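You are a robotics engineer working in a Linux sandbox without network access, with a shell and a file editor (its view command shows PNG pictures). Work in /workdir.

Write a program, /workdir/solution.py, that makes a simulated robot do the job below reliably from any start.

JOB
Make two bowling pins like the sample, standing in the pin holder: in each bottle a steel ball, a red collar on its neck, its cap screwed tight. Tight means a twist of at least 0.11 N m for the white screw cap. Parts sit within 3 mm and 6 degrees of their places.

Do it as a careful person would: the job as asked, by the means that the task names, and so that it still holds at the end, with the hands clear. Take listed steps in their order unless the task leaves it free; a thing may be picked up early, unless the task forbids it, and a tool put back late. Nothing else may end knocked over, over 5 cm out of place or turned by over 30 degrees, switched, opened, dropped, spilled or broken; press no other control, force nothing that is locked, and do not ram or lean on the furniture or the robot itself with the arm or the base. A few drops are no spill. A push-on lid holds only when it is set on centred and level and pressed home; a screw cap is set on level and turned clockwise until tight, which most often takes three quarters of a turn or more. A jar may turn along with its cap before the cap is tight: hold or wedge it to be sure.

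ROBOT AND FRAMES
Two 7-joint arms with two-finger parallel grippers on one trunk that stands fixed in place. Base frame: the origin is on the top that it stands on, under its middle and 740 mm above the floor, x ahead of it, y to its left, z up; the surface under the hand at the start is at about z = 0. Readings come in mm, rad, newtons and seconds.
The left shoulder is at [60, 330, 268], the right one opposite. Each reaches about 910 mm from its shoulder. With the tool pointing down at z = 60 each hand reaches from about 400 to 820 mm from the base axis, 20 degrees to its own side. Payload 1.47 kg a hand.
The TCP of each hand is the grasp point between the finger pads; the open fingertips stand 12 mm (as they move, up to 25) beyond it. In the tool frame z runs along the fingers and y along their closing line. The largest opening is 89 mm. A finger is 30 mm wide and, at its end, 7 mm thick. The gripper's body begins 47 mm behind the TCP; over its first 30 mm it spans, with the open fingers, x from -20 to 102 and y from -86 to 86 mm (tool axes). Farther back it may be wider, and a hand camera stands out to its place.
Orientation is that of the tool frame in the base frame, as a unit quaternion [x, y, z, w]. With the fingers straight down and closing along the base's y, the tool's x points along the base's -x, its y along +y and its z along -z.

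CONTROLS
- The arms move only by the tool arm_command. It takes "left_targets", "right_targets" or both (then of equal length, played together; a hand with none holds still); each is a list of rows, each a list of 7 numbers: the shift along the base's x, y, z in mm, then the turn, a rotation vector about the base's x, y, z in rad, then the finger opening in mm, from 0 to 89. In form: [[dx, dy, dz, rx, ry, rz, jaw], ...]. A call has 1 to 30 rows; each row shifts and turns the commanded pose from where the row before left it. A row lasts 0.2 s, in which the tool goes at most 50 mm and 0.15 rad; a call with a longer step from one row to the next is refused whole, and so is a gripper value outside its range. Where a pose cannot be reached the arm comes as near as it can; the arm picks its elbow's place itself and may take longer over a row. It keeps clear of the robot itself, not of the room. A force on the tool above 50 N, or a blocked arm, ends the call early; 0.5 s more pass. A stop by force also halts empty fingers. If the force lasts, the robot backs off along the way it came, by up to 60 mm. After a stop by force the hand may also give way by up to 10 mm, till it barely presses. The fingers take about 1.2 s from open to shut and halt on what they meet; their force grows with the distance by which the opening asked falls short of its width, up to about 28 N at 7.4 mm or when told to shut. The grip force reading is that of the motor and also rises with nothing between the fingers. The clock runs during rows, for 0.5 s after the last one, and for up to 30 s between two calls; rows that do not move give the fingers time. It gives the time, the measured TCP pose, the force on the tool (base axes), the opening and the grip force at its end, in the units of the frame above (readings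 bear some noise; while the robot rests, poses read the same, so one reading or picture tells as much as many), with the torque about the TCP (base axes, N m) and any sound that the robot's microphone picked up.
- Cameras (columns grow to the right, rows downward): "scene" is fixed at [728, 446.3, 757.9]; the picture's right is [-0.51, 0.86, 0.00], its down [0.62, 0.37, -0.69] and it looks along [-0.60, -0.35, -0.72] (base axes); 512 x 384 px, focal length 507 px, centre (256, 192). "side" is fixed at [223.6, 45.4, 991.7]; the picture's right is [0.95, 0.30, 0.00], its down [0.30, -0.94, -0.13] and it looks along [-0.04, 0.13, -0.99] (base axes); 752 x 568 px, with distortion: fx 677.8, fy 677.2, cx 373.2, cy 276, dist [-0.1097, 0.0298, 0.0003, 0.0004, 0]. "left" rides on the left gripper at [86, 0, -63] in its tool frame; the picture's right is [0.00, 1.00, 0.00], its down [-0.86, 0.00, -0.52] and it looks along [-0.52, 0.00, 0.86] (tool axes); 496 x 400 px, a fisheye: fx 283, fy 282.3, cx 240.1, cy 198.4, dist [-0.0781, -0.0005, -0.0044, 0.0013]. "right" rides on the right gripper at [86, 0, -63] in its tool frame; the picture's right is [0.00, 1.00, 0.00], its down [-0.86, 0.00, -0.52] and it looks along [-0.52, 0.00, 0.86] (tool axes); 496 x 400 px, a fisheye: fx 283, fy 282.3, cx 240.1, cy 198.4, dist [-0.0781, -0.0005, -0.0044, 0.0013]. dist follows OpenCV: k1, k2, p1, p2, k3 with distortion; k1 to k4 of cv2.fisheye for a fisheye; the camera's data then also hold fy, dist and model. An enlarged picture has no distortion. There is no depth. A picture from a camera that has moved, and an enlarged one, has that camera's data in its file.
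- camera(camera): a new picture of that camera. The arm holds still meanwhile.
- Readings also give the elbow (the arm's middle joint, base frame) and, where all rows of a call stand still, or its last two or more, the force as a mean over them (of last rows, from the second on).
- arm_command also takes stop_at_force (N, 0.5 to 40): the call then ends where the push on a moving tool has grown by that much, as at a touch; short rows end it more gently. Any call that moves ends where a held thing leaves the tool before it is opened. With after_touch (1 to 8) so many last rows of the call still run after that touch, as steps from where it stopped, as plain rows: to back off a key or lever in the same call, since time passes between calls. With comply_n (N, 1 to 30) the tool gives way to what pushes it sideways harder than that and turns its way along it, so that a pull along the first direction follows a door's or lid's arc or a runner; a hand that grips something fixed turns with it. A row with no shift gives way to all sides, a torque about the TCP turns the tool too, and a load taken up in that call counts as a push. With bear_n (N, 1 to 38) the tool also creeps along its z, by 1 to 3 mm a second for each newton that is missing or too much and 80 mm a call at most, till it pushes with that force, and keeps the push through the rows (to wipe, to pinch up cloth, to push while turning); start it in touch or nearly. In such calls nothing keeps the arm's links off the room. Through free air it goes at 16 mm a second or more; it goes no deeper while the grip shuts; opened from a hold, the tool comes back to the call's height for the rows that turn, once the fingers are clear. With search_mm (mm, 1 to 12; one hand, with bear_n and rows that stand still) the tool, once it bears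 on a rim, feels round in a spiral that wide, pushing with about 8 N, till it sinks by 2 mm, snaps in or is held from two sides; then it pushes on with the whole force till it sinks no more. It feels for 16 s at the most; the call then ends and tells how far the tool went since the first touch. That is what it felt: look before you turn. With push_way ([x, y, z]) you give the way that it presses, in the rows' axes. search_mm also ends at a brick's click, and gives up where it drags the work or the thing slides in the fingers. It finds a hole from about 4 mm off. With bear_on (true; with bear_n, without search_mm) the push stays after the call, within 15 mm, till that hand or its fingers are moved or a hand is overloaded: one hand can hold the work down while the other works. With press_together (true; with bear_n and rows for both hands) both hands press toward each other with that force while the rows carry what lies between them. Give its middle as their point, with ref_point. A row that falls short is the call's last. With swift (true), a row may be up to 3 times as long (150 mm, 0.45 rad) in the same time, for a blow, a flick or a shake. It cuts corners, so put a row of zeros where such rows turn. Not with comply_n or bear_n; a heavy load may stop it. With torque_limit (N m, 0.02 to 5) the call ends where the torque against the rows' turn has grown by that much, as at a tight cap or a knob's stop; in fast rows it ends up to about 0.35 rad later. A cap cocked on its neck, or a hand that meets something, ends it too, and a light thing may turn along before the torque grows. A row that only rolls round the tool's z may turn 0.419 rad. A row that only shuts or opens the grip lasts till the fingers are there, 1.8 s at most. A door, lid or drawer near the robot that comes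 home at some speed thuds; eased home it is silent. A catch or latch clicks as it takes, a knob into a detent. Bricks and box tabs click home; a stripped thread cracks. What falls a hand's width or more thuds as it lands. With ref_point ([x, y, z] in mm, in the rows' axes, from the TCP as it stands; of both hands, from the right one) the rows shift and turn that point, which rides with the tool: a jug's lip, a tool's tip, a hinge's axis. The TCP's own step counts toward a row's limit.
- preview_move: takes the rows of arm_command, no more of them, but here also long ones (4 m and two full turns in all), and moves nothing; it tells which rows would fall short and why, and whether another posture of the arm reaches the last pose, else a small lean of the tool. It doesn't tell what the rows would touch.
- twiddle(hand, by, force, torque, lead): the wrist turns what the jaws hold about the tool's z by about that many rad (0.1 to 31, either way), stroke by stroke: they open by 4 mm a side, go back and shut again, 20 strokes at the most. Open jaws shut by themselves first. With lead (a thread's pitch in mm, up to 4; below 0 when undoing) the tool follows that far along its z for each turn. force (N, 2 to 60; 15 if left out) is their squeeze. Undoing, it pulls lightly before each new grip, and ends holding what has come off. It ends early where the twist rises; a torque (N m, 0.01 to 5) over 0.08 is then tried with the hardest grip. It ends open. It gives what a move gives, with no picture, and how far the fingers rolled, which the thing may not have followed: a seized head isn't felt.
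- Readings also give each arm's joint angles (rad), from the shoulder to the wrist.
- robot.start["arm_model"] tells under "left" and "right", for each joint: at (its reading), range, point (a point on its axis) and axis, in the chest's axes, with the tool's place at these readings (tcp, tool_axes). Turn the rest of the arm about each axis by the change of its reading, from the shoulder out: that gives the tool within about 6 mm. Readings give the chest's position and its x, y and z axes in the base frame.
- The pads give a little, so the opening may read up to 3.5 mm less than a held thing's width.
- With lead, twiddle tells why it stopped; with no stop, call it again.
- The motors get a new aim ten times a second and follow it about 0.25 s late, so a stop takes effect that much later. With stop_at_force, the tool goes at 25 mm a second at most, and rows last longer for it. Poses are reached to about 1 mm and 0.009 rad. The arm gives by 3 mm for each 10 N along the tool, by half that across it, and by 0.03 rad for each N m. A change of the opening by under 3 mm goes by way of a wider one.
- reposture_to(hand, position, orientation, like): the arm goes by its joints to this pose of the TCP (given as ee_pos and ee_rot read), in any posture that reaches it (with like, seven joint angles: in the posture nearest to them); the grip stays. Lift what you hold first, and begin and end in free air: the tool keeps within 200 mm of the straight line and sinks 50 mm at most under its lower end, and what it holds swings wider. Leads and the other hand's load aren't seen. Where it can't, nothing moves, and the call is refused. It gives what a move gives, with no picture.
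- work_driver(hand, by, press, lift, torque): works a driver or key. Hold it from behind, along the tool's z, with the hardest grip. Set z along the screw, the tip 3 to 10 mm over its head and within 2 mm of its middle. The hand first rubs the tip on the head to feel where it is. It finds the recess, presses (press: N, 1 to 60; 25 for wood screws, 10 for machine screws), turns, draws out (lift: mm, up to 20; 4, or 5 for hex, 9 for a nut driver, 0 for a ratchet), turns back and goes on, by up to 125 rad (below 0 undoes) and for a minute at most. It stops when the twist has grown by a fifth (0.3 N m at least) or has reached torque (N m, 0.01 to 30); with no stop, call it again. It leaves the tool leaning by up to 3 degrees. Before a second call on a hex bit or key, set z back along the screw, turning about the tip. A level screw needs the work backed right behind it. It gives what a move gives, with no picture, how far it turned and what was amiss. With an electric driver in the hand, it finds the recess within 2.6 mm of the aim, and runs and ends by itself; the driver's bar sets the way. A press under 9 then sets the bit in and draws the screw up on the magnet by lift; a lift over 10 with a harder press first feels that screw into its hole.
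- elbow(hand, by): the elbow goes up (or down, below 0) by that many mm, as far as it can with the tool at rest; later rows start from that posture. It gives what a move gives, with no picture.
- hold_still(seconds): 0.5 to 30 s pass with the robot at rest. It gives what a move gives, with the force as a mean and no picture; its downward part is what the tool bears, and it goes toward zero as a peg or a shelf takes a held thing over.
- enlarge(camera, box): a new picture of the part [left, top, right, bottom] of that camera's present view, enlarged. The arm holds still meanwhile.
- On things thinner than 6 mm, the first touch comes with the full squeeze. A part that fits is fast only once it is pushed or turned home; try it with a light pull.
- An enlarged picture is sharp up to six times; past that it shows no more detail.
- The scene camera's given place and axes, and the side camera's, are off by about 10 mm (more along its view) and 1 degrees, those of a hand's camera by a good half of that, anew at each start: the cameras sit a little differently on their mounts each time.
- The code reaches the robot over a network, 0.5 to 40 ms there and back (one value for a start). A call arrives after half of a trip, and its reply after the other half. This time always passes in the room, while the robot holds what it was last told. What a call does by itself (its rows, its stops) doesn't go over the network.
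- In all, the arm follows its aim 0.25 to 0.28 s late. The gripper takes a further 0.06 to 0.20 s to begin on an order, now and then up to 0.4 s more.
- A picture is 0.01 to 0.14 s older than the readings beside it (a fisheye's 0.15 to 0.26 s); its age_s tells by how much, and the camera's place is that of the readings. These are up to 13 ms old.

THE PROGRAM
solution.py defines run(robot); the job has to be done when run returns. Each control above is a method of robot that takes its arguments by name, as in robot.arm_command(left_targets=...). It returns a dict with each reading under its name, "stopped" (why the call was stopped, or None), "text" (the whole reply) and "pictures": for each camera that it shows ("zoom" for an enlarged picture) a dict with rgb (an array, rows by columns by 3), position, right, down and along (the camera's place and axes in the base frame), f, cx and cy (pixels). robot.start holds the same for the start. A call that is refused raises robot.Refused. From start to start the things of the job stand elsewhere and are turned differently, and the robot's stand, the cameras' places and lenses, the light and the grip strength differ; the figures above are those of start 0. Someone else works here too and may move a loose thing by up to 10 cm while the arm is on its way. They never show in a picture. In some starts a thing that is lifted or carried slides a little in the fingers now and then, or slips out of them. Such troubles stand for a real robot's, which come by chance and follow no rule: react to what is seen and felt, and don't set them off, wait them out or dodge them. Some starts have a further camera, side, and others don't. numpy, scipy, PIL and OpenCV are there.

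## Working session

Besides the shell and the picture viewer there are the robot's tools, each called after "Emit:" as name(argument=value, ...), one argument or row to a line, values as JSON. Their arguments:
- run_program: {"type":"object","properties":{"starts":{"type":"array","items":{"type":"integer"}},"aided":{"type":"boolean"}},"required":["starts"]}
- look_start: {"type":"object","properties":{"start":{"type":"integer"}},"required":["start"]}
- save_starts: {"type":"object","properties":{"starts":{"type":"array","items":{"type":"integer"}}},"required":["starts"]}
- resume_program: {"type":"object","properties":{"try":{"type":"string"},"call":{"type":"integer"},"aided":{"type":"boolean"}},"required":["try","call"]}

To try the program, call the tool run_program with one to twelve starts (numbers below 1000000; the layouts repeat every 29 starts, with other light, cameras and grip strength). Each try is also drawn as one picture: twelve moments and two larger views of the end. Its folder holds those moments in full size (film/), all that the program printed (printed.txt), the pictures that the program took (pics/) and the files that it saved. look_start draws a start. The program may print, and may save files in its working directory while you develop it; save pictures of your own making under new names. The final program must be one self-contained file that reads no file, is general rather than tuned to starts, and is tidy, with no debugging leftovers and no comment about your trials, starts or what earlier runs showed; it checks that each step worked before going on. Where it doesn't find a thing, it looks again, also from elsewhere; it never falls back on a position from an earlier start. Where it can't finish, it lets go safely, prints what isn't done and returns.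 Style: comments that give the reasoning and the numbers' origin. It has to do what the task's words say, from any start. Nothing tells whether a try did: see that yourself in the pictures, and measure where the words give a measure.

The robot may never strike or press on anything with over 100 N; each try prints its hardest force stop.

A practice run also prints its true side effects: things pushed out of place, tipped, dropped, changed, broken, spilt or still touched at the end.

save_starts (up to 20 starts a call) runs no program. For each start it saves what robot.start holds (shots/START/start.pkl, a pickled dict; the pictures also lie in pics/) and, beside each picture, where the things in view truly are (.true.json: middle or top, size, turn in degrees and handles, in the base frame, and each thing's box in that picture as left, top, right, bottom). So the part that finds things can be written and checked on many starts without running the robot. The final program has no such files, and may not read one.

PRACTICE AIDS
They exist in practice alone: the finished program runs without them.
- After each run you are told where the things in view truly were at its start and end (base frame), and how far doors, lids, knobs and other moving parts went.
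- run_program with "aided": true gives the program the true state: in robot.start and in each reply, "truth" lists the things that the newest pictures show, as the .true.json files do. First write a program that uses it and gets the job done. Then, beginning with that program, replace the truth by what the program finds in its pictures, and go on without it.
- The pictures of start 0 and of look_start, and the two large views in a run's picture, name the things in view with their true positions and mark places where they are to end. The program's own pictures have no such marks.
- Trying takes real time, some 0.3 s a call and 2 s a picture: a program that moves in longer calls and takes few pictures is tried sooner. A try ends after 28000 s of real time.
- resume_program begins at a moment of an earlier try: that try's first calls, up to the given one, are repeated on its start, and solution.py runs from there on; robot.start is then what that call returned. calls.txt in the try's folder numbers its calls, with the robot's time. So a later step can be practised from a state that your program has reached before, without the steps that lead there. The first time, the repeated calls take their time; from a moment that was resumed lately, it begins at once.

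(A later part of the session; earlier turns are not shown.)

```bash
cd /workdir && cat src/e_rig.py && cat dry.py dryall.sh
```

```text
# ---------------------------------------------------------------- the robot

OPEN = 89.0
TOUCH, BEARING = 6.0, 4.0  # N: well above the force readings' noise of 0.5 N, and moves nothing much
# The first six joints of an idle arm: out of the other's way and clear of the walls. The left
# foot stands right by the work, so that shoulder's bulge is turned away from it.
PARKED = {'left': [-2.7, 0.05, 2.0, 1.9, 0, 1.25], 'right': [-0.15, -0.4, 0, 2.14, 0, 1.4]}


class Rig:
    """The two arms and their cameras."""

    def __init__(self, robot, table):
        self.robot, self.table, self.last = robot, table, robot.start
        self.jaw = {hand: min(OPEN, self.width(hand)) for hand in HANDS}
        self.held = dict.fromkeys(HANDS)  # the part in each hand, with its pose in the tool frame
        self.lens = {hand: Lens() for hand in HANDS}
        self.refused = {hand: [] for hand in HANDS}  # legs that the robot would not make
        # A hand whose camera shows nothing but glare only passes parts over and turns the caps.
        self.seeing = [hand for hand in HANDS if np.median(robot.start['pictures'][hand]['rgb']) < 240]

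    def call(self, name, **arguments):
        reply = getattr(self.robot, name)(**arguments)
        if 'left_ee_pos' in reply:
            self.last = reply
        for hand, part in self.held.items():
            if part and self.width(hand) < 2 * RADIUS[part.kind] - 7:
                self.held[hand] = None
                raise Setback(f'the {part.kind} slipped out of the {hand} hand')
        return reply

    def pose(self, hand):
        return np.array(self.last[hand + '_ee_pos']), Rotation.from_quat(self.last[hand + '_ee_rot']).as_matrix()

    def load(self, hand):
        """The held part, in the base frame."""
        (pos, axes), held = self.pose(hand), self.held[hand]
        return Part(held.kind, pos + axes @ held.pos, axes @ held.axes)

    def joints(self, hand):
        return np.array(self.last[hand + '_joint angles'])

    def width(self, hand):
        return self.last[hand + '_gripper_width']

    def force(self, hand):
        """The force on the tool; after rows that stood still it comes as a mean."""
        return np.array(self.last.get(hand + '_mean force', self.last[hand + '_force']))

    def spheres(self, hand, q=None, opening=None, pad=22):
        """The whole arm with its gripper, as it stands or in a given posture. The links
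        are padded by the margin at which the robot itself halts the other arm; round the
        column, KEEP_OUT sees to that."""
        centres, radii = arm_spheres(hand, self.joints(hand) if q is None else q)
        pos, axes = self.pose(hand) if q is None else tool_pose(hand, q)
        tool = gripper_spheres(self.width(hand) if opening is None else opening)
        column = (LINK_OF == 0) & (centres[0, :, 2] < 200)
        return np.vstack([np.c_[centres[0], radii + np.where(column, pad / 3, pad)],
                          np.c_[tool[:, :3] @ axes.T + pos, tool[:, 3]]])

    def space(self, hand, opening, held=None, without=(), other=None):
        """The room round an arm; unless its spheres are given, the other arm is parked."""
        tool = gripper_spheres(opening)
        if held:
            tool = np.vstack([tool, np.c_[held.world(SPHERES[held.kind][:, :3]), SPHERES[held.kind][:, 3]]])
        if other is None:
            other = self.spheres(OTHER[hand], self.parked(OTHER[hand]))
        return Space(hand, tool, self.table.blocks(without), np.vstack([other, self.table.domes]), self.table.walls())

    def hop(self, hand, goal, halvings=1):
        """One checked leg. The robot refuses wide swings, so those are tried in halves."""
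        start, (pos, axes) = self.joints(hand), tool_pose(hand, goal)
        try:
            reply = self.call('reposture_to', hand=hand, position=pos.tolist(), like=goal.tolist(),
                              orientation=Rotation.from_matrix(axes).as_quat().tolist())
        except self.robot.Refused:
            self.refused[hand].append((start, goal))
            return halvings and self.hop(hand, (start + goal) / 2, halvings - 1) and self.hop(hand, goal, halvings - 1)
        if reply['stopped']:
            raise Setback(f'the {hand} arm was stopped on its way: {reply["stopped"]}')
        return True

    def travel(self, hand, *goals):
        """Go by the joints, along a checked route, to the first of the postures that there is a way to."""
        for goal in goals:
            for _ in range(4):
                space = self.space(hand, self.width(hand), self.held[hand], other=self.spheres(OTHER[hand]))
                route = plan_route(space, self.joints(hand), goal, self.refused[hand])
                if route is None:
                    break
                if all(self.hop(hand, q) for q in route):
                    return
        raise Setback(f'no free way for the {hand} arm')

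    def parked(self, hand):
        return np.r_[PARKED[hand], np.clip(self.joints(hand)[6], -2.6, 2.6)]

    def park(self, hand):
        if abs(self.parked(hand) - self.joints(hand)).max() > 0.22:
            self.travel(hand, self.parked(hand))

    def rows(self, hand, steps, **options):
        """Play steps (shift and turn) with the opening as it was last asked."""
        rows = [[*map(float, step), float(self.jaw[hand])] for step in steps]
        return self.call('arm_command', **{hand + '_targets': rows}, **options)

    def grip(self, hand, opening):
        self.jaw[hand] = opening
        self.rows(hand, np.zeros((1, 6)))

    def open_bearing(self, hand, opening):
        """Open the fingers while they press down. The push takes a second to build up."""
        rows = [[0.0] * 6 + [float(jaw)] for jaw in [self.jaw[hand]] * 5 + [opening] * 8]
        self.jaw[hand] = opening
        self.call('arm_command', **{hand + '_targets': rows}, bear_n=TOUCH, push_way=[0, 0, -1])

    def line(self, hand, pos, axes, step):
        start, start_axes = self.pose(hand)
        turn = np.zeros(3) if axes is None else Rotation.from_matrix(axes @ start_axes.T).as_rotvec()
        count = int(min(28, max(np.linalg.norm(pos - start) / step, np.linalg.norm(turn) / 0.12) + 1))
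        return [np.r_[pos - start, turn] / count] * count + [np.zeros(6)]

    def move(self, hand, pos, axes=None, step=30.0):
        """A straight move through free air. A wide turn may end some millimetres off, and is then made good."""
        for _ in range(2):
            stopped = self.rows(hand, self.line(hand, pos, axes, step))['stopped']
            if stopped:
                raise Setback(f'the {hand} hand was stopped: {stopped}')
            if np.linalg.norm(self.pose(hand)[0] - pos) < 6:
                return
        raise Setback(f'the {hand} hand cannot reach that far')

    def reaches(self, hand, pos):
        """Whether the robot itself would let the tool go straight to that place."""
        rows = [[*map(float, pos - self.pose(hand)[0]), 0, 0, 0, self.jaw[hand]]]
        return f'{hand} hand would fall short' not in self.call('preview_move', **{hand + '_targets': rows})

    def feel(self, hand, pos, axes, force):
        """A slow straight move that ends at a touch; tells whether it got there."""
        stopped = self.rows(hand, self.line(hand, pos, axes, 4.5), stop_at_force=force)['stopped']
        return np.linalg.norm(self.pose(hand)[0] - pos) < (4 if stopped else 7)

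    def align(self, hand, pos, within, in_height=2.0):
        """Moves end up to two millimetres off. The readings are exact, but the joints
        go in steps of nearly a millimetre, so there is no gain in trying for long, nor against a touch."""
        for _ in range(5):
            error = pos - self.pose(hand)[0]
            if np.linalg.norm(error / [within, within, in_height]) < 1 or np.linalg.norm(self.force(hand)) > BEARING:
                return
            self.rows(hand, [np.r_[0.7 * error, 0, 0, 0], np.zeros(6)])

    def press(self, hand, down_to):
        """Creep straight down till the tool is at that height or bears on something. A part that
        sticks on a chamfer is pushed toward its place, so the hand follows a sideways force."""
        for _ in range(8):
            before = self.pose(hand)[0][2]
            self.rows(hand, np.zeros((8, 6)), bear_n=BEARING, push_way=[0, 0, -1])
            height, aside = self.pose(hand)[0][2], self.force(hand) * [1, 1, 0]
            if height > down_to + 2 and np.linalg.norm(aside) > 1:
                self.rows(hand, [np.r_[1.2 * unit(aside), 0, 0, 0], np.zeros(6)])
            elif not down_to < height < before - 1:
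                return

    def view(self, hand, picture):
        robot = np.vstack([POST] + [self.spheres(h, pad=0) for h in HANDS])
        return View(picture, self.lens[hand], robot, self.pose(hand)[1])

    def look(self, hand, at=None):
        """A picture from a hand at rest; with `at`, enlarged to just hold those points."""
        time.sleep(0.3)  # a picture is up to 0.26 s old
        if at is None:
            return self.view(hand, self.call('camera', camera=hand)['pictures'][hand])
        (pos, axes), wide = self.pose(hand), self.robot.start['pictures'][hand]
        start_axes = Rotation.from_quat(self.robot.start[hand + '_ee_rot']).as_matrix()
        pixels = View(wide, self.lens[hand], None, start_axes).project(
            (at - pos) @ axes @ start_axes.T + self.robot.start[hand + '_ee_pos'])
        size = np.array(np.shape(wide['rgb'])[1::-1])
        half = min(np.ptp(pixels, axis=0).max() / 2 + 14, size.min() / 2)
        middle = np.clip((pixels.min(0) + pixels.max(0)) / 2, half, size - half)
        box = [int(v) for v in np.r_[middle - half, middle + half]]
        return self.view(hand, self.call('enlarge', camera=hand, box=box)['pictures']['zoom'])


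# kinematic dry run with ideal perception
from fake import *; import lib, copy
lib.time.sleep=lambda s:None
class Bot:
    class Refused(Exception): pass
    def __init__(s,start):
        s.start=start; s.q={h:np.array(start[h+'_joint angles']) for h in HANDS}; s.w={h:88. for h in HANDS}; s.size=0; s.turned=0; s.n={'rep':0,'arm':0,'pic':0}; s.job=None; s.minrow=np.full(3,99.)
    def reply(s,stopped=None):
        r={'stopped':stopped,'t':0,'text':''}
        for h in HANDS:
            p,A=tool_pose(h,s.q[h]); tq=max(0,s.turned-9.2)*0.55*(1 if p[2]>100 else -1)
            r.update({h+'_ee_pos':p.tolist(),h+'_ee_rot':Rotation.from_matrix(A).as_quat().tolist(),h+'_joint angles':s.q[h].tolist(),h+'_gripper_width':s.w[h],h+'_force':[0,0,0],h+'_mean force':[0,0,0],h+'_ft_torque':[0,0,tq]})
        return r
    def reposture_to(s,hand,position,orientation,like): s.q[hand]=np.array(like); s.n['rep']+=1; return s.reply()
    def arm_command(s,left_targets=None,right_targets=None,ref_point=None,bear_n=None,torque_limit=None,**k):
        h='left' if left_targets else 'right'; rows=np.array(left_targets or right_targets); p,A=tool_pose(h,s.q[h]); s.n['arm']+=1
        assert len(rows)<=30 and np.linalg.norm(rows[:,:3],axis=1).max()<=50 and np.linalg.norm(rows[:,3:6],axis=1).max()<=0.15 and 0<=rows[0,6]<=89,rows
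        ref=np.array(ref_point or [0,0,0.]); stop=None
        if bear_n and not abs(rows[:,5]).any() and s.job.rig.held[h]:
            L=s.job.rig.load(h); onpin=any(flat_gap(L.pos,x.place)<5 for x in s.job.table.pins); rows[0,2]=(HOME[L.kind] if onpin else 6+HALF_HEIGHT[L.kind])-L.pos[2]
        for r in rows:
            R=Rotation.from_rotvec(r[3:6]).as_matrix(); p=p+ref+r[:3]-R@ref; ref=R@ref; A=R@A
            q=nearest_posture(h,p,A,s.q[h])
            if q is None: print('   short',h,p); break
            s.q[h]=q
            if ref_point and r[5]:
                s.turned-=r[5]
                if torque_limit and s.turned>9.4: stop='torque'; break
        s.w[h]=rows[-1,6] or s.size
        return s.reply(stop)
    def hold_still(s,seconds): return s.reply()
    def preview_move(s,**k): return {'stopped':None,'text':''}
    def camera(s,camera): s.n['pic']+=1; return {'pictures':{camera:s.start['pictures'][camera]}}
    def enlarge(s,camera,box):
        s.n['pic']+=1
        if not(0<=box[0]<box[2]<=496 and 0<=box[1]<box[3]<=400): print('box',box)
        return {'pictures':{'zoom':s.start['pictures'][camera]}}
lib.fit=lambda *a:(0.9,100)
_clasp=Job.clasp
def clasp(self,hand,kind): self.rig.robot.size=2*RADIUS[kind]-0.3; _clasp(self,hand,kind)
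Job.clasp=clasp
Job.inspect=lambda self,view,pin,kind: Part(kind,pin.place+(TIGHT_CAP_HEIGHT if self.rig.robot.turned>9 else HOME[kind])*UP)
_hb=Job.holds_ball
Job.holds_ball=lambda self,pin: (_hb(self,pin),True)[1]
_t=Job.tighten
def tighten(self,pin): self.rig.robot.turned=0; _t(self,pin); self.rig.robot.turned=0
Job.tighten=tighten
_aside=Job.set_aside
def aside(self,h,*a): print('   aside',self.rig.held[h].kind); _aside(self,h,*a)
Job.set_aside=aside
_take=Job.take
def take(self,plan):
    if os.environ.get('BALLS') and plan.part.kind=='ball':
        m=plan.grip.holding('ball').pos; print('[%s%.0f m%.1f c%.0f]'%(plan.hand[0],np.degrees(plan.grip.lean),min(15-abs(m[0]),fingertip(16)-m[2]),plan.grip.cost))
    return _take(self,plan)
Job.take=take
_init=Job.__init__
def init(self,robot): _init(self,robot); robot.job=self; self.rig.seeing=os.environ.get("SEE","left right").split()
Job.__init__=init
for s in map(int,sys.argv[1:]):
    t,rig=world(s); t0=time.time()
    def update(self,views):
        if not self.slabs: self.slabs,self.sample,self.loose,self.domes=t.slabs,t.sample,t.loose,t.domes
        for pin in self.pins: pin.place=self.hole(pin)
        self.known=True
    Table.update=update
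    b=Bot(rig.robot.start); print(s,end=': '); run(b); print('    ',*([] if os.environ.get('BALLS') else [b.n,'%.0fs'%(time.time()-t0)]),flush=True)
(OMP_NUM_THREADS=1 python3 dry.py ${1:-$(seq 0 2 28)} > /tmp/d0.txt 2>&1 &  OMP_NUM_THREADS=1 python3 dry.py ${2:-$(seq 1 2 28)} > /tmp/d1.txt 2>&1; wait); cat /tmp/d0.txt /tmp/d1.txt | tr '\n' ' ' | sed "s/Both pins are made./ok/g; s/'//g; s/  */ /g; s/{rep: //g; s/, arm: /+/g; s/, pic: [0-9]*}//g" | cut -c1-2000
```

```bash
cd /workdir && cat src/d_find.py
```

```text
# ---------------------------------------------------------------- the things

# All sizes were measured from calibrated pictures. Flat things: half sizes and top height.
SLABS = {'board': ((250.25, 100.15), 6.0), 'holder': ((80, 35), 24.0), 'strip': ((70, 20), 18.0)}
HOLE_OFFSET, HOLE_RADIUS = 43.0, 20.7
SAMPLE_BLOCK_TOP = 30.0
# The parts as convex pieces turned from profiles: (radius, height above the part's middle).
PROFILES = {
    'bottle': [[(15.5, -56), (19, -54), (20, -49), (20, 8), (19.5, 12), (18.6, 18), (17.1, 24), (15.7, 28)],
               [(11.4, 28), (11.9, 44), (11.9, 53), (11.4, 56)]],
    'cap': [[(15.7, -9.5), (15.9, -7.7), (15.75, 8.4), (14.7, 9.5)]],
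    'collar': [[(18.5, -5), (18.5, 5)]],
    'ball': [[(7.9 * np.cos(a), 7.9 * np.sin(a)) for a in np.linspace(-1.45, 1.45, 15)]]}
SOLIDS = {kind: [np.vstack([circle(*knot) for knot in piece]) for piece in pieces] for kind, pieces in PROFILES.items()}
RADIUS = {'bottle': 20.0, 'cap': 15.5, 'collar': 18.5, 'ball': 8.0}
HALF_HEIGHT = {'bottle': 56.0, 'cap': 9.5, 'collar': 5.0, 'ball': 8.0}
MOUTH_RADIUS, NECK_RADIUS, BORE = 9.7, 11.9, 12.7  # the bore is that of a collar
STEPS = ('bottle', 'ball', 'collar', 'cap')  # in the order in which they go in; then the cap is tightened
# Heights of a part's middle in the holder: where it first meets its place, and where it is home.
# The ball is let go in the mouth, with the fingertips on its rim.
# A cap rests on the thread, and sinks as it is screwed on.
MEETS = {'bottle': 80.0, 'ball': 132.0, 'collar': 129.0, 'cap': 133.5}
HOME = {'bottle': 68.0, 'ball': 131.0, 'collar': 101.0, 'cap': 122.0}
TIGHT_CAP_HEIGHT = 118.0
# The same parts as spheres, for keeping a carried one clear of things.
SPHERES = {'bottle': chain((0, 0, -37, 20), (0, 0, 10, 20), (0, 0, 44, 12)), 'ball': np.array([[0, 0, 0, 8.0]]),
           'cap': np.c_[circle(6, 0, count=6), [9] * 6], 'collar': np.c_[circle(13, 0, count=8), [4.8] * 8]}


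class Thing:
    """A thing's kind and pose. Slabs have their origin on the table, parts in their middle.
    `behind` lists parts that may hide it in a picture."""

    def __init__(self, kind, pos, axes=np.eye(3), behind=()):
        self.kind, self.pos, self.axes, self.behind = kind, np.array(pos, float), axes, behind

    def world(self, points):
        return np.asarray(points, float) @ self.axes.T + self.pos


class Slab(Thing):
    def outlines(self, view):
        half, top = SLABS[self.kind]
        if self.kind == 'board':
            return [silhouette(view, self.solids()[0], 8, 'light', -1)]
        holes = (-HOLE_OFFSET, HOLE_OFFSET) if self.kind == 'holder' else ()
        return [polygon(self.world(rectangle(half, top)), 4, 'light')] + [
            polygon(self.world(circle(HOLE_RADIUS, top, (x, 0))), 3, 'light', -1) for x in holes]

    def solids(self):
        half, top = SLABS[self.kind]
        return [self.world(np.vstack([rectangle(half, 0), rectangle(half, top)]))]

    def covers(self, points, margin=0.0):
        return (abs(((points - self.pos) @ self.axes)[..., :2]) < np.add(SLABS[self.kind][0], margin)).all(-1)

    def blocks(self):
        half, top = SLABS[self.kind]
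        return [block(self.pos, top, half=half, yaw=np.arctan2(self.axes[1, 0], self.axes[0, 0]))]


class Part(Thing):
    @property
    def axis(self):
        return self.axes[:, 2]

    @property
    def tilt(self):
        return float(np.arccos(np.clip(self.axis[2], -1, 1)))

    def solids(self):
        return [self.world(solid) for solid in SOLIDS[self.kind]]

    def holds(self, point, margin=6.0):
        local = (point - self.pos) @ self.axes
        return np.hypot(*local[:2]) < RADIUS[self.kind] + margin and abs(local[2]) < HALF_HEIGHT[self.kind] + margin

    def blocks(self):
        tops = [solid[:, 2].max() for solid in self.solids()]
        if self.tilt > 0.8:
            return [block(self.pos, max(tops), half=(HALF_HEIGHT[self.kind], RADIUS[self.kind]),
                          yaw=np.arctan2(self.axis[1], self.axis[0]))]
        return [block(self.pos, top, max(knot[0] for knot in piece)) for top, piece in zip(tops, PROFILES[self.kind])]

    def outlines(self, view):
        """From afar only the silhouette's hue tells; an enlarged picture shows every edge."""
        sharp = view.fisheye is None
        shade = 'colour' if sharp else {'collar': 'redness', 'ball': 'steel'}.get(self.kind, 'whiteness')
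        spacing = 0.8 if sharp else max(1.2, np.linalg.norm(self.pos - view.pos) / 100)
        solids, half = self.solids(), HALF_HEIGHT[self.kind]
        facing = unit(view.pos - self.world([0, 0, half])) @ self.axis
        found = [silhouette(view, solid, spacing, shade) for solid in solids]
        if self.kind == 'bottle':
            found = [edge.only(overlap(view, edge.points, other) < -1) for edge, other in zip(found, solids[::-1])]
            if facing > (0.15 if sharp else 0.5):
                found.append(polygon(self.world(circle(MOUTH_RADIUS, half)), spacing, 'light', -1))
        if self.kind == 'cap' and not sharp:  # its side may take on the wood's hue, but its top stays bright
            found.append(polygon(self.world(circle(RADIUS['cap'], half)), spacing, 'light'))
        if self.kind == 'collar':  # one sees through it where both ends of the bore are open
            ends = [self.world(circle(BORE, side * half)) for side in (1, -1)]
            for end, other in zip(ends, ends[::-1]):
                edge = polygon(end, spacing, shade, -1)
                found.append(edge.only(overlap(view, edge.points, other) > 0))
        return found


# ---------------------------------------------------------------- finding them

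def plane(xs, ys):
    return np.stack(np.meshgrid(xs, ys, [0.0], indexing='ij'), -1)[:, :, 0]


CELL = 2.5
GRID = plane(np.arange(-100, 600, CELL), np.arange(-320, 800, CELL))  # the table within reach


def top_views(views, shades, height):
    """Maps of the table at a height: each shade's mean over the views that see the spot,
    and the number of those views."""
    points = (GRID + np.multiply.outer(height, UP)).astype(np.float32)
    total = 0
    for view in views:
        values = view.sample(np.dstack([view.reach()] + [view.shade(name) for name in shades]), points)
        seen = values[..., :1] > np.linalg.norm(points - view.pos.astype(np.float32), axis=-1, keepdims=True)
        values[..., 0] = 1
        total = total + values * seen
    return np.moveaxis(total[..., 1:] / np.maximum(total[..., :1], 1), 2, 0), total[..., 0]


def disc(outer, inner=-1.0):
    span = np.arange(-int(outer / CELL), int(outer / CELL) + 1) * CELL
    distance = np.hypot(*np.meshgrid(span, span))
    return ((distance <= outer) & (distance > inner)).astype(np.uint8)


def mean_over(image, shape):
    return cv2.filter2D(image, -1, shape.astype(np.float32) / shape.sum(), borderType=cv2.BORDER_REPLICATE)


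def spot(image, inner, outer):
    """By how much a disc stands out from a ring around it."""
    return mean_over(image, disc(inner)) - mean_over(image, disc(outer + 5, outer))


def peaks(score, least, apart, most=6):
    """Grid indices of the highest separate peaks."""
    score, found = score.copy(), []
    while len(found) < most and score.max() > least:
        found.append(np.unravel_index(score.argmax(), score.shape))
        score[np.linalg.norm(GRID - GRID[found[-1]], axis=-1) < apart] = 0
    return found


def find_slab(kind, light, seen, allowed):
    """The place and turn at which the slab's rim stands out most from the band around it."""
    sign, count = -1 if kind == 'board' else 1, int(np.hypot(*SLABS[kind][0]) / CELL / 2) + 5
    # Clipped to the range from board to wood, so that black or white things count no more.
    light = np.clip(light, *np.percentile(light[seen > 2], [20, 75]))[::2, ::2].astype(np.float32)
    offsets = plane(*[np.arange(-count, count + 1) * 2 * CELL] * 2)
    found = []
    for yaw in np.radians(np.arange(0, 180, 3)):
        slab = Slab(kind, np.zeros(3), rot_z(yaw))
        inner, edge, outer = (slab.covers(offsets, margin) for margin in (-15, 0, 15))
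        score = sign * (mean_over(light, edge & ~inner) - mean_over(light, outer & ~edge))
        score[~allowed[::2, ::2]] = -np.inf
        slab.pos = GRID[::2, ::2].reshape(-1, 3)[score.argmax()]
        found.append((score.max(), slab))
    return max(found, key=lambda pair: pair[0])[1]


def calibrate(views):
    """Find the flat things, and from their known sizes the cameras' true places and colours."""
    (light,), seen = top_views(views, ['log light'], SLABS['board'][1])
    board = find_slab('board', light, seen, seen > 3)
    (light,), seen = top_views(views, ['log light'], SLABS['holder'][1])
    holder = find_slab('holder', light, seen, board.covers(GRID, -20))
    strip = find_slab('strip', light, seen, board.covers(GRID, -20) & ~holder.covers(GRID, 20))
    lenses = list(dict.fromkeys(view.lens for view in views))
    flat = freedom([30, 30, 0], [0, 0, 0.1])
    fit(views, [board], [flat], (16, 12), lenses)
    if fit(views, [board, holder, strip], [flat] * 3, (8, 5, 3, 2), lenses)[0] < 0.7:
        for lens in lenses:
            lens.fix = np.zeros(6)
        raise Setback('the work board and the holder were not found')
    around = polygon(board.world(rectangle(np.add(SLABS['board'][0], 25), 0)), 6, 'light').points
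    for lens in lenses:
        lens.wood = 4 + np.median(np.vstack([view.sample(view.rgb, around)[~view.hidden(around)]
                                             for view in views if view.lens is lens]), 0).astype(np.float32)
    for view in views:
        view.nearest, view.shades = None, {}
    return board, holder, strip


def tilted(azimuth, tilt):
    return rot_z(azimuth) @ rot_y(tilt)


def cloth_domes(cloth):
    """Spheres, sunk half into the table, that cover the clothes; these are up to 80 mm high."""
    left, domes = np.minimum(cv2.distanceTransform(cloth, cv2.DIST_L2, 5) * CELL, 75), []
    while left.max() > 20:
        index = np.unravel_index(left.argmax(), left.shape)
        domes.append([*GRID[index], left[index] + 5])
        left[np.linalg.norm(GRID - GRID[index], axis=-1) < left[index]] = 0
    return np.reshape(domes, (-1, 4))


@dataclass(eq=False)
class Pin:
    """One hole of the holder: where its axis meets the table, how many steps are done there,
    and how often the next one has failed."""
    side: int
    place: np.ndarray = None
    done: int = 0
    setbacks: int = 0

    def part(self, kind):
        tight = kind == 'cap' and self.done > len(STEPS)
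        return Part(kind, self.place + (TIGHT_CAP_HEIGHT if tight else HOME[kind]) * UP)

    def parts(self):
        return [self.part(kind) for kind in STEPS[:self.done] if kind != 'ball']

    def outline(self, low):
        """Points round the pin from that height up, for framing a picture."""
        return np.vstack([circle(24, height, self.place) for height in (low, 142)])


class Table:
    """What is known of the things on the table."""

    def __init__(self):
        self.slabs, self.sample, self.loose, self.domes = [], None, [], np.zeros((0, 4))
        self.pins, self.known = [Pin(-1), Pin(1)], False

    @property
    def holder(self):
        return self.slabs[1]

    def hole(self, pin):
        return self.holder.world([pin.side * HOLE_OFFSET, 0, 0])

    def side(self, part):
        """How far a part lies along the row of the holes."""
        return (part.pos - self.holder.pos) @ self.holder.axes[:, 0]

    def hemmed_in(self, part):
        """Whether a ball will be hard to get at once the empty holes are filled. The gripper is
        about 130 mm wide, and a ball cannot be taken by its top."""
        return part.kind == 'ball' and any(pin.done == 0 and flat_gap(part.pos, pin.place) < 110 for pin in self.pins)

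    def walls(self):
        """The wall behind the robot, and the one at the table's left end."""
        return -170.0, self.slabs[0].pos[1] + 700 if self.slabs else 810.0

    def blocks(self, without=()):
        if not self.known:  # nothing on the table is higher than the sample
            return [block((300, 200), 150, half=(250, 500))]
        found = [block(self.sample.pos, 146, 20), block(self.sample.pos, SAMPLE_BLOCK_TOP + 2, half=(29, 29))]
        fitted = [part for pin in self.pins if pin not in without for part in pin.parts()]
        for thing in self.slabs + self.loose + fitted:
            found += [] if thing in without else thing.blocks()
        return found

    def free_spots(self):
        """Places on the board with room for a hand, those that both hands reach best first."""
        board = self.slabs[0]
        spots = board.world(plane(np.arange(-210, 211, 30), np.arange(-60, 61, 30)).reshape(-1, 3))
        spots = spots[block_distance(spots, np.array(self.blocks([board]))) > 50] + SLABS['board'][1] * UP
        return sorted(spots, key=lambda spot: flat_gap(spot, (380, 120)))[:16:2]

    def support(self, points, margin=0.0):
        """The height of what lies under the points."""
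        return np.max([SLABS[slab.kind][1] * slab.covers(points, margin) for slab in self.slabs], axis=0)

    def rest(self, part):
        """Bring a fitted pose in line with gravity. A cap or collar may rest aslant on the
        board's edge, and a ball on a collar."""
        if part.kind == 'ball':
            rims = [other.pos[2] + HALF_HEIGHT['collar'] for other in self.loose
                    if other.kind == 'collar' and 8 < flat_gap(other.pos, part.pos) < RADIUS['collar'] + 2]
            floors = np.array(rims + [self.support(part.pos, margin) for margin in (-2, 2)]) + RADIUS['ball']
            part.pos[2] = floors[0] if rims else floors[np.argmin(abs(floors - part.pos[2]))]
            return
        rim = circle(RADIUS[part.kind], 0)
        under = self.support(part.pos + rim)
        step, raised, way, tilt = np.ptp(under), under > under.min(), part.axis, part.tilt
        beyond = RADIUS[part.kind] * np.cos(np.pi * raised.mean())
        if tilt < 0.8 and step == SLABS['board'][1] and 2 < beyond < RADIUS[part.kind] - 3:
            # With its middle beyond the edge, it has tipped outward till its rim met the table.
            way = -rim[raised].mean(0)
            tilt = np.arctan(step / (beyond + RADIUS[part.kind] - 0.45 * HALF_HEIGHT[part.kind]))
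        level = tilt < 0.07 or (tilt < 0.5 and step == 0)
        part.axes = np.eye(3) if level else tilted(np.arctan2(way[1], way[0]), tilt)
        points = np.vstack(part.solids())
        part.pos[2] -= (points[:, 2] - self.support(points, -3)).min()

    def measure(self, views, part, reaches):
        """Fit a loose part to the pictures; gives the share of its outline that was found.
        One picture alone does not tell the height or the slant."""
        several, lies = len(views) > 1, part.tilt > 0.8
        slant = 0.2 * (several and part.kind in ('cap', 'collar'))
        height = 5 * (several and part.kind != 'bottle')
        share, count = fit(views, [part], [freedom([8, 8, height], [slant, slant, 0.2 * lies])], reaches)
        if several:
            self.rest(part)
        return share if count > 20 else 0.0

    def update(self, views):
        """Take in a survey. After the first, the holder may have been moved, with or without its pins."""
        if not self.slabs:
            self.slabs = list(calibrate(views))
        else:
            self.holder.behind = [part for pin in self.pins for part in pin.parts()]
            flat = freedom([30, 30, 0], [0, 0, 0.1])
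            if fit(views, [self.holder], [flat], (8, 5, 3, 2))[0] < 0.6:
                (light,), seen = top_views(views, ['log light'], SLABS['holder'][1])
                moved = find_slab('holder', light, seen, self.holder.covers(GRID, 100))
                moved.axes = moved.axes @ (HALF_TURN if moved.axes[:, 0] @ self.holder.axes[:, 0] < 0 else np.eye(3))
                if fit(views, [moved], [flat], (8, 5, 3, 2))[0] < 0.4:
                    raise Setback('the holder was not found')
                self.slabs[1] = moved
        self.find_parts(views)
        self.known = True

    def find_parts(self, views):
        """Find the loose parts, the sample and the clothes. A spot counts as filled where the
        views agree on a part's colour there; the part's outline then has to fit them too."""
        floor = self.support(GRID)
        (low, red, dyed), seen = top_views(views, ['white', 'red', 'dyed'], floor + 8)
        middle, neck = (top_views(views, ['white'], z)[0][0] for z in (floor + 19, 100.0))
        shoulder, collared = top_views(views, ['white', 'red'], 65.0)[0]
        if self.sample is None:  # it stands on a block, and so is the tallest
            tall = mean_over(np.minimum(shoulder, top_views(views, ['white'], 138.0)[0][0]), disc(10)) * (floor > 0)
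            place = GRID.reshape(-1, 3)[tall.argmax()]
            self.sample = Part('bottle', place + (SAMPLE_BLOCK_TOP + HALF_HEIGHT['bottle']) * UP)
            fit(views, [self.sample], [freedom([8, 8, 0], [0, 0, 0])], (8, 5, 3))
        for pin in self.pins:
            pin.place = self.hole(pin)
            stands = (shoulder + collared)[np.linalg.norm(GRID - pin.place, axis=-1) < 10].mean() > 0.6
            pin.done = max(1, pin.done) if stands else 0
        cloth = ndimage.binary_fill_holes(cv2.morphologyEx(np.uint8(dyed > 0.5), cv2.MORPH_CLOSE, disc(5)))
        cloth = cv2.morphologyEx(np.uint8(cloth), cv2.MORPH_OPEN, disc(23))
        self.domes = cloth_domes(cloth)
        # Wide pale areas are the floor beyond the table's edge.
        pale = cv2.morphologyEx(np.uint8((low > 0.4) | (seen < 2)), cv2.MORPH_OPEN, disc(32))
        free = (cloth == 0) & (cv2.dilate(pale, disc(5)) == 0) & (seen >= 2)
        taken = [(self.sample.pos, 32), ((0, 0), 55)]
        for hand in HANDS:  # each arm's foot, and the pale socket behind it
            taken += [(SHOULDER[hand], 70), (SHOULDER[hand] - [80, 0, 0], 30)]
        for place, radius in taken + [(pin.place, 26) for pin in self.pins if pin.done]:
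            free &= np.linalg.norm(GRID[..., :2] - place[:2], axis=-1) > radius

        offsets, yaws, bars = plane(*[np.arange(-20, 21) * CELL] * 2), np.radians(np.arange(0, 180, 12)), []
        for yaw in yaws:
            along, across, _ = np.moveaxis(abs(offsets @ rot_z(yaw)), 2, 0)
            bars.append(mean_over(middle, (along < 40) & (across < 15))
                        - mean_over(middle, (along < 35) & (abs(across - 29) < 4)))
        bar_yaw = yaws[np.argmax(bars, 0)]
        upright = np.minimum.reduce([middle, shoulder, neck])
        upright -= np.median(upright, axis=1, keepdims=True)  # the floor, which fills whole rows
        # Largest first, since a piece of a bottle would also pass for a cap or a ball.
        searches = [('bottle', False, spot(upright, 10, 33), 0.35),
                    ('bottle', True, np.max(bars, 0), 0.4),
                    ('cap', False, spot(low, 13, 21), 0.35),
                    ('collar', False, mean_over(red, disc(18, 11)) - mean_over(red, disc(27, 23)), 0.25),
                    ('ball', False, np.maximum(spot(low, 5, 10), spot(middle, 5, 10)), 0.55)]
        self.loose = []
        for kind, lies, score, least in searches:
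            for index in peaks(score * free, least, 1.6 * RADIUS[kind]):
                place = GRID[index] + floor[index] * UP
                if kind != 'collar' and any(p.kind != 'collar' and p.holds(place + 10 * UP) for p in self.loose):
                    continue
                if lies:  # the neck, at one end or the other, shifts the middle toward it
                    ways = [tilted(bar_yaw[index] + turn, np.pi / 2) for turn in (0, np.pi)]
                    tried = [Part(kind, place + RADIUS[kind] * UP + 8 * axes[:, 2], axes) for axes in ways]
                else:  # what a tall part hides in all the views looks like more of it, and shifts its spot
                    shifts = circle(12, 0, count=6) if kind == 'bottle' and score[index] > 0.5 else []
                    tried = [Part(kind, place + shift + HALF_HEIGHT[kind] * UP) for shift in [0, *shifts]]
                shares = [self.measure(views, part, (8, 5, 3, 2) if kind == 'bottle' else (4, 3, 2)) for part in tried]
                # A ball is too small for its outline to tell much, so there the spot decides. Less
                # evidence will do as long as the job still lacks a part of that kind.
                evidence = score[index] - 0.17 if kind == 'ball' else max(shares)
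                if evidence > (0.47 if self.lacks(kind) else 0.55):
                    self.loose.append(tried[int(np.argmax(shares))])

    def lacks(self, kind):
        return sum(pin.done <= STEPS.index(kind) for pin in self.pins) > sum(part.kind == kind for part in self.loose)
```

```bash
cd /workdir && cat fake.py && cat src/b_arm.py | sed -n 1,200p
```

```text
from ds import *; import json
def truth_of(s):
    T={}
    for f in glob.glob(f'/workdir/shots/{s}/**/*.true.json',recursive=True):
        d=json.load(open(f))
        for t in (d if isinstance(d,list) else d.get('things',[])): T[(t['name'],tuple(t['centre']))]=t
    return list(T.values())
DOMES=None
def world(s):
    global DOMES
    if DOMES is None:
        if not os.path.exists('/workdir/domes.pkl'):
            views,_,_=load('/workdir/runs/025_start8/survey.pkl'); t=Table(); t.slabs=list(calibrate(views)); t.find_parts(views); pickle.dump(t.domes-[*t.slabs[0].pos,0],open('/workdir/domes.pkl','wb'))
        DOMES=pickle.load(open('/workdir/domes.pkl','rb'))
    T=truth_of(s); t=Table(); h=np.array([x for x in T if kind(x)=='holder'][0]['centre'])*[1,1,0]; b=h+[40,0,0]; A=rot_z(np.pi/2)
    t.slabs=[Slab('board',b,A),Slab('holder',h,A),Slab('strip',b+[0,125,0])]; t.sample=Part('bottle',b+[-60,-205,86]); t.domes=DOMES+[*b,0]
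    for x in sorted(T,key=lambda x:kind(x)=='ball'):
        k=kind(x)
        if k not in PROFILES: continue
        p=Part(k,x['centre'])
        if k=='bottle' and x['tilt']>45: p.axes=tilted(np.radians(x['yaw']-90),np.pi/2)
        elif k!='ball' and x['tilt']:
            d=(p.pos-b)[:2]; az=(0 if d[0]>0 else np.pi) if abs(abs(d[0])-100)<abs(abs(d[1])-250) else np.sign(d[1])*np.pi/2
            p.axes=tilted(az,np.radians(x['tilt']))
        t.rest(p); t.loose.append(p)
    class R: start=pickle.load(open(f'/workdir/shots/{s}/start.pkl','rb'))
    return t,Rig(R,t)
# ---------------------------------------------------------------- kinematics

# Link vectors and joint ranges as robot.start["arm_model"] gives them, reduced to the
# pose with all joints at zero. The left arm is the mirror image of the right one.
SHOULDER = {'left': np.array([60.0, 330, 268]), 'right': np.array([60.0, -330, 268])}
JOINT_SIGN = {'left': np.array([-1.0, 1, -1, 1, -1, 1, -1]), 'right': np.ones(7)}
UPPER_ARM = np.array([52.5, 0, 293])
FOREARM = np.array([-77.5, 0, 342.5])
WRIST_TO_TCP = np.array([-76, 0, 246.8])
HALF_TURN = np.diag([-1.0, -1, 1])
JOINT_LOW = np.array([-3.054, -2.024, -3.054, -0.052, -3.054, -1.658, -3.054])
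JOINT_HIGH = np.array([3.054, 2.059, 3.054, 3.159, 3.054, 3.106, 3.054])


def link_frames(hand, q):
    """Axes and origins of the seven links for one posture or many; the last is the tool."""
    t = np.asarray(q) * JOINT_SIGN[hand]
    axes = [rot_z(t[..., 0])]
    for j in range(1, 7):
        axes.append(axes[-1] @ (rot_y if j % 2 else rot_z)(t[..., j]))
    axes[6] = axes[6] @ HALF_TURN
    shoulder = SHOULDER[hand] + 0 * t[..., :3]
    elbow = shoulder + axes[2] @ UPPER_ARM
    wrist = elbow + axes[3] @ FOREARM
    return axes, [shoulder] * 3 + [elbow, wrist, wrist, wrist + axes[5] @ WRIST_TO_TCP]


def tool_pose(hand, q):
    axes, origins = link_frames(hand, q)
    return origins[6], axes[6]


def postures(hand, pos, axes, samples=240):
    """All postures that reach a tool pose: joint 7 is sampled, the rest follow in closed form.
    They keep clear of the joints' ends and of the straight elbow, so that rows can go on. Those
    with the forearm turned over are left out, since the robot finds no way into them."""
    t7 = np.linspace(JOINT_LOW[6], JOINT_HIGH[6], samples)
    r6 = axes @ HALF_TURN @ rot_z(-t7)
    wrist = pos - SHOULDER[hand] - r6 @ WRIST_TO_TCP
    a, b = np.linalg.norm(UPPER_ARM), np.linalg.norm(FOREARM)
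    cos4 = ((wrist ** 2).sum(1) - a * a - b * b) / (2 * a * b)
    t4 = (np.arctan2(UPPER_ARM[0], UPPER_ARM[2]) - np.arctan2(FOREARM[0], FOREARM[2])
          + np.arccos(np.clip(cos4, -1, 1)))
    in4 = rot_y(-t4) @ UPPER_ARM + FOREARM
    in6 = np.einsum('nji,nj->ni', r6, wrist)
    sin5 = -in6[:, 1] / (in4[:, 0] + 1e-9)
    valid = (cos4 > -1) & (cos4 < 0.94) & (abs(sin5) < 1)
    t5 = np.arcsin(np.clip(sin5, -1, 1))
    t6 = np.arctan2(in4[:, 0] * np.cos(t5), in4[:, 2]) - np.arctan2(in6[:, 0], in6[:, 2])
    r3 = r6 @ rot_y(-t6) @ rot_z(-t5) @ rot_y(-t4)
    found = []
    for s in (1, -1):
        q = JOINT_SIGN[hand] * np.stack([
            np.arctan2(s * r3[:, 1, 2], s * r3[:, 0, 2]), s * np.arccos(np.clip(r3[:, 2, 2], -1, 1)),
            np.arctan2(s * r3[:, 2, 1], -s * r3[:, 2, 0]), t4, t5,
            (t6 + np.pi) % (2 * np.pi) - np.pi, t7], 1)
        found.append(q[valid & ((q > JOINT_LOW + 0.12) & (q < JOINT_HIGH - 0.12)).all(1)])
    return np.vstack(found)


def nearest_posture(hand, pos, axes, like):
    """The posture that short rows from `like` lead to, or None where they would fall short."""
    q = np.array(like, float)
    for _ in range(25):
        frames, origins = link_frames(hand, q)
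        error = np.r_[(pos - origins[6]) / 300, Rotation.from_matrix(axes @ frames[6].T).as_rotvec()]
        if np.linalg.norm(error) < 3e-4:
            return q if (q > JOINT_LOW + 0.05).all() and (q < JOINT_HIGH - 0.05).all() else None
        hinge = np.array([frames[j][:, 1 if j % 2 else 2] for j in range(7)]) * JOINT_SIGN[hand][:, None]
        jacobian = np.c_[np.cross(hinge, origins[6] - np.array(origins)) / 300, hinge].T
        step = jacobian.T @ np.linalg.solve(jacobian @ jacobian.T + 1e-3 * np.eye(6), error)
        q += step * min(1.0, 0.25 / abs(step).max())
    return None


def plain_posture(hand, bearing, reach, height, roll=0.0):
    """The posture with the whole arm in one upright plane and the fingers straight down."""
    wrist = np.array([reach + WRIST_TO_TCP[0], height + WRIST_TO_TCP[2] - SHOULDER[hand][2]])
    a, b, c = np.linalg.norm(UPPER_ARM), np.linalg.norm(FOREARM), np.linalg.norm(wrist)
    upper, fore = np.arctan2(UPPER_ARM[0], UPPER_ARM[2]), np.arctan2(FOREARM[0], FOREARM[2])
    t2 = np.arctan2(*wrist) - np.arccos((a * a + c * c - b * b) / (2 * a * c)) - upper
    t4 = upper - fore + np.arccos((c * c - a * a - b * b) / (2 * a * b))
    return np.array([bearing * JOINT_SIGN[hand][0], t2, 0, t4, 0, np.pi - t2 - t4, roll])


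# ---------------------------------------------------------------- shapes and clearance

def chain(*knots):
    """Spheres (x, y, z, radius) strung closely along a polyline."""
    knots = np.array(knots, float)
    spheres = [knots[:1]]
    for a, b in zip(knots, knots[1:]):
        count = int(np.ceil(np.linalg.norm((b - a)[:3]) / min(a[3], b[3])))
        spheres.append(np.linspace(a, b, count + 1)[1:])
    return np.vstack(spheres)


# The left arm's links, each in its own frame, traced from pictures of the robot.
LINKS = [
    np.vstack([chain((0, 0, -268, 64), (0, 0, -215, 50), (0, 0, -110, 50), (0, 20, 0, 48), (0, -70, 0, 48))]),
    chain((0, -70, 40, 47), (0, -70, 110, 46), (0, 0, 110, 46)),
    chain((0, 0, 160, 44), (0, 0, 260, 42), (52, 70, 293, 46)),
    chain((0, 70, 0, 44), (-77, 70, 70, 42), (-77, -10, 75, 42), (-77, 0, 170, 42)),
    chain((0, 0, -150, 42), (0, 60, -100, 35), (0, 85, -50, 32), (0, 80, 0, 36)),
    chain((0, 60, 0, 38), (0, -15, 0, 40), (-76, 0, 0, 42), (-76, 0, 60, 40))]
LINK_OF = np.concatenate([np.full(len(link), j) for j, link in enumerate(LINKS)])
# The camera post between the arms and its plate, which the robot does not avoid by itself.
POST = np.vstack([chain((-5, 0, 0, 16), (-145, 0, 800, 16)), [(-8, 0, 65, 36)]]
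                 + [chain((-110, y, 78, 15), (56, y, 105, 13)) for y in (-15, 15)])
# The robot halts any hand that comes into this zone round its left column (mapped with preview_move).
KEEP_OUT = np.array([(67, 333, z, 77.0) for z in range(62, 240, 25)])
# Gripper body, rear box, flange, camera and its boom, in the tool frame.
GRIPPER_BODY = np.array(
    [(4, y, -70, 25) for y in (-30, -10, 10, 30)] + [(0, y, z, 36) for y in (-18, 18) for z in (-105, -135)]
    + [(-42, 0, -98, 22), (0, 0, -175, 50), (90, 0, -80, 22), (72, 0, -98, 15), (52, 0, -113, 15)], float)
FINGER_HALF_WIDTH = 15.0


def fingertip(opening):
    """How far the tips stand beyond the TCP: they swing on 55 mm links, 12 open and 25 at most."""
    return float(np.sqrt(55 ** 2 - (opening / 2 - 9) ** 2) - 30)


def gripper_spheres(opening):
    tip, half = fingertip(opening), opening / 2
    knuckle = np.interp(opening, [0, 16, 37, 55, 89], [55, 61, 69, 76, 87]) - 9
    knuckle_z = np.interp(opening, [0, 16, 37, 55, 89], [-41, -43, -48, -55, -70])
    finger = np.array(
        [(x, half + 3.5, tip - d, 3.5) for x in (-11.5, -4, 4, 11.5) for d in (3.5, 9.5)]
        + [(x, half + 6.5, tip - d, 6.5) for x in (-9, 0, 9) for d in (18, 27, 36)]
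        + [(0, half + 9, tip - 46, 11), (0, half + 17, tip - 60, 11), (0, knuckle, knuckle_z, 10),
           (0, (knuckle + 40) / 2, (knuckle_z - 95) / 2, 13)])
    return np.vstack([finger, finger * [1, -1, 1, 1], GRIPPER_BODY])


def arm_spheres(hand, q):
    """Centres (postures x spheres x 3) and radii of the links' spheres."""
    axes, origins = link_frames(hand, np.atleast_2d(q))
    mirror = [1, 1 if hand == 'left' else -1, 1]
    centres = [(link[:, :3] * mirror) @ axes[j].transpose(0, 2, 1) + origins[j][:, None]
               for j, link in enumerate(LINKS)]
    return np.concatenate(centres, 1), np.concatenate([link[:, 3] for link in LINKS])


def block(centre, top, radius=0.0, half=(0.0, 0.0), yaw=0.0):
    """An upright obstacle: a rectangle grown by a radius, from the table up to its top."""
    return [centre[0], centre[1], np.cos(yaw), np.sin(yaw), half[0], half[1], radius, top]


FAR = 100.0  # obstacles farther than this from all the spheres' centres matter to no plan


def block_distance(points, b):
    """Distance from each point (n x 3) to the nearest block."""
    b = b[near_box(points, np.c_[b[:, :2], np.minimum(b[:, 7], points[:, 2].min())],
                   np.hypot(b[:, 4], b[:, 5]) + b[:, 6])].astype(np.float32)
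    x, y, z = points.T[..., None]
    dx, dy = x - b[:, 0], y - b[:, 1]
    u, v = abs(dx * b[:, 2] + dy * b[:, 3]) - b[:, 4], abs(dy * b[:, 2] - dx * b[:, 3]) - b[:, 5]
    side = np.hypot(np.maximum(u, 0), np.maximum(v, 0)) + np.minimum(np.maximum(u, v), 0) - b[:, 6]
    above = z - b[:, 7]
    distance = np.hypot(np.maximum(side, 0), np.maximum(above, 0)) + np.minimum(np.maximum(side, above), 0)
    return distance.min(1, initial=np.inf)


def sphere_distance(points, spheres):
    spheres = spheres[near_box(points, spheres[:, :3], spheres[:, 3])]
    return (cdist(spheres[:, :3], points) - spheres[:, 3:]).min(0, initial=np.inf)


def near_box(points, centres, radii):
    return np.linalg.norm(centres - np.clip(centres, points.min(0), points.max(0)), axis=1) < radii + FAR


class Space:
    """What one arm has to keep clear of: the things on the table, the walls, the post,
    the other arm and its own base. `tool` holds the spheres of its gripper and load."""

    def __init__(self, hand, tool, blocks, spheres, walls):
        self.hand, self.tool, self.walls = hand, tool, walls
        table_top, post_foot = block((0, 0), 0, half=(3000, 3000)), block((0, 0), 55, 50)
        self.blocks = np.array([table_top, post_foot] + list(blocks))
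        self.spheres = np.vstack([POST, spheres])

    def distance(self, points, wider=0.0):
        (back, left), flat = self.walls, points.reshape(-1, 3).astype(np.float32)
        return np.minimum.reduce([block_distance(flat, self.blocks + wider * np.eye(8)[6]),
                                  sphere_distance(flat, self.spheres) - wider,
                                  flat[:, 0] - back, left - flat[:, 1]]).reshape(points.shape[:-1])

    def tool_gaps(self, pos, axes, wider=0.0):
        """The least room round the tool at one pose or many, were all things `wider`."""
        centres = self.tool[:, :3] @ np.swapaxes(axes, -1, -2) + np.asarray(pos)[..., None, :]
        from_zone = sphere_distance(centres.reshape(-1, 3), KEEP_OUT).reshape(centres.shape[:-1])
        barred = from_zone < 1.4 * wider + self.tool[:, 3] / 4
        return np.where(barred, -1.0, self.distance(centres, wider) - self.tool[:, 3]).min(-1)

    def gaps(self, q):
        """For each posture: the least room round the links, round the tool, and within the arm."""
        q = np.atleast_2d(q)
```

Emit:
look_start(
  start=11,
)

```text
t: 0.0
left_ee_pos: [418.0, 478.0, 252.8]
left_ee_rot: [0.0, 1.0, 0.0, 0.0]
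left_force: [0.3, -0.5, -0.4]
left_ft_torque: [0.0, -0.02, 0.0]
left_gripper_width: 89.0
left_gripper_force: 0.1
left_joint angles: [-0.901, -0.328, 0.457, 2.265, 0.155, 1.176, 2.616]
left_elbow: [47.2, 275.4, 557.5]
right_ee_pos: [387.6, 56.5, 286.8]
right_ee_rot: [-0.001, 1.0, 0.0, 0.0]
right_force: [0.2, 0.1, -0.4]
right_ft_torque: [-0.01, -0.03, -0.02]
right_gripper_width: 88.8
right_gripper_force: 0.0
right_joint angles: [0.791, 0.094, 0.082, 1.759, -0.009, 1.288, -2.269]
right_elbow: [114.7, -270.1, 552.7]
chest position: [0.1, 0.3, 267.9]
chest axes: [[1.0, 0.0004, 0.0], [-0.0004, 1.0, 0.0], [0.0, 0.0, 1.0]]
pictures: runs/061_start11/pics/000_scene.png, runs/061_start11/pics/000_right.png, runs/061_start11/pics/000_left.png, runs/061_start11/pics/000_side.png
```

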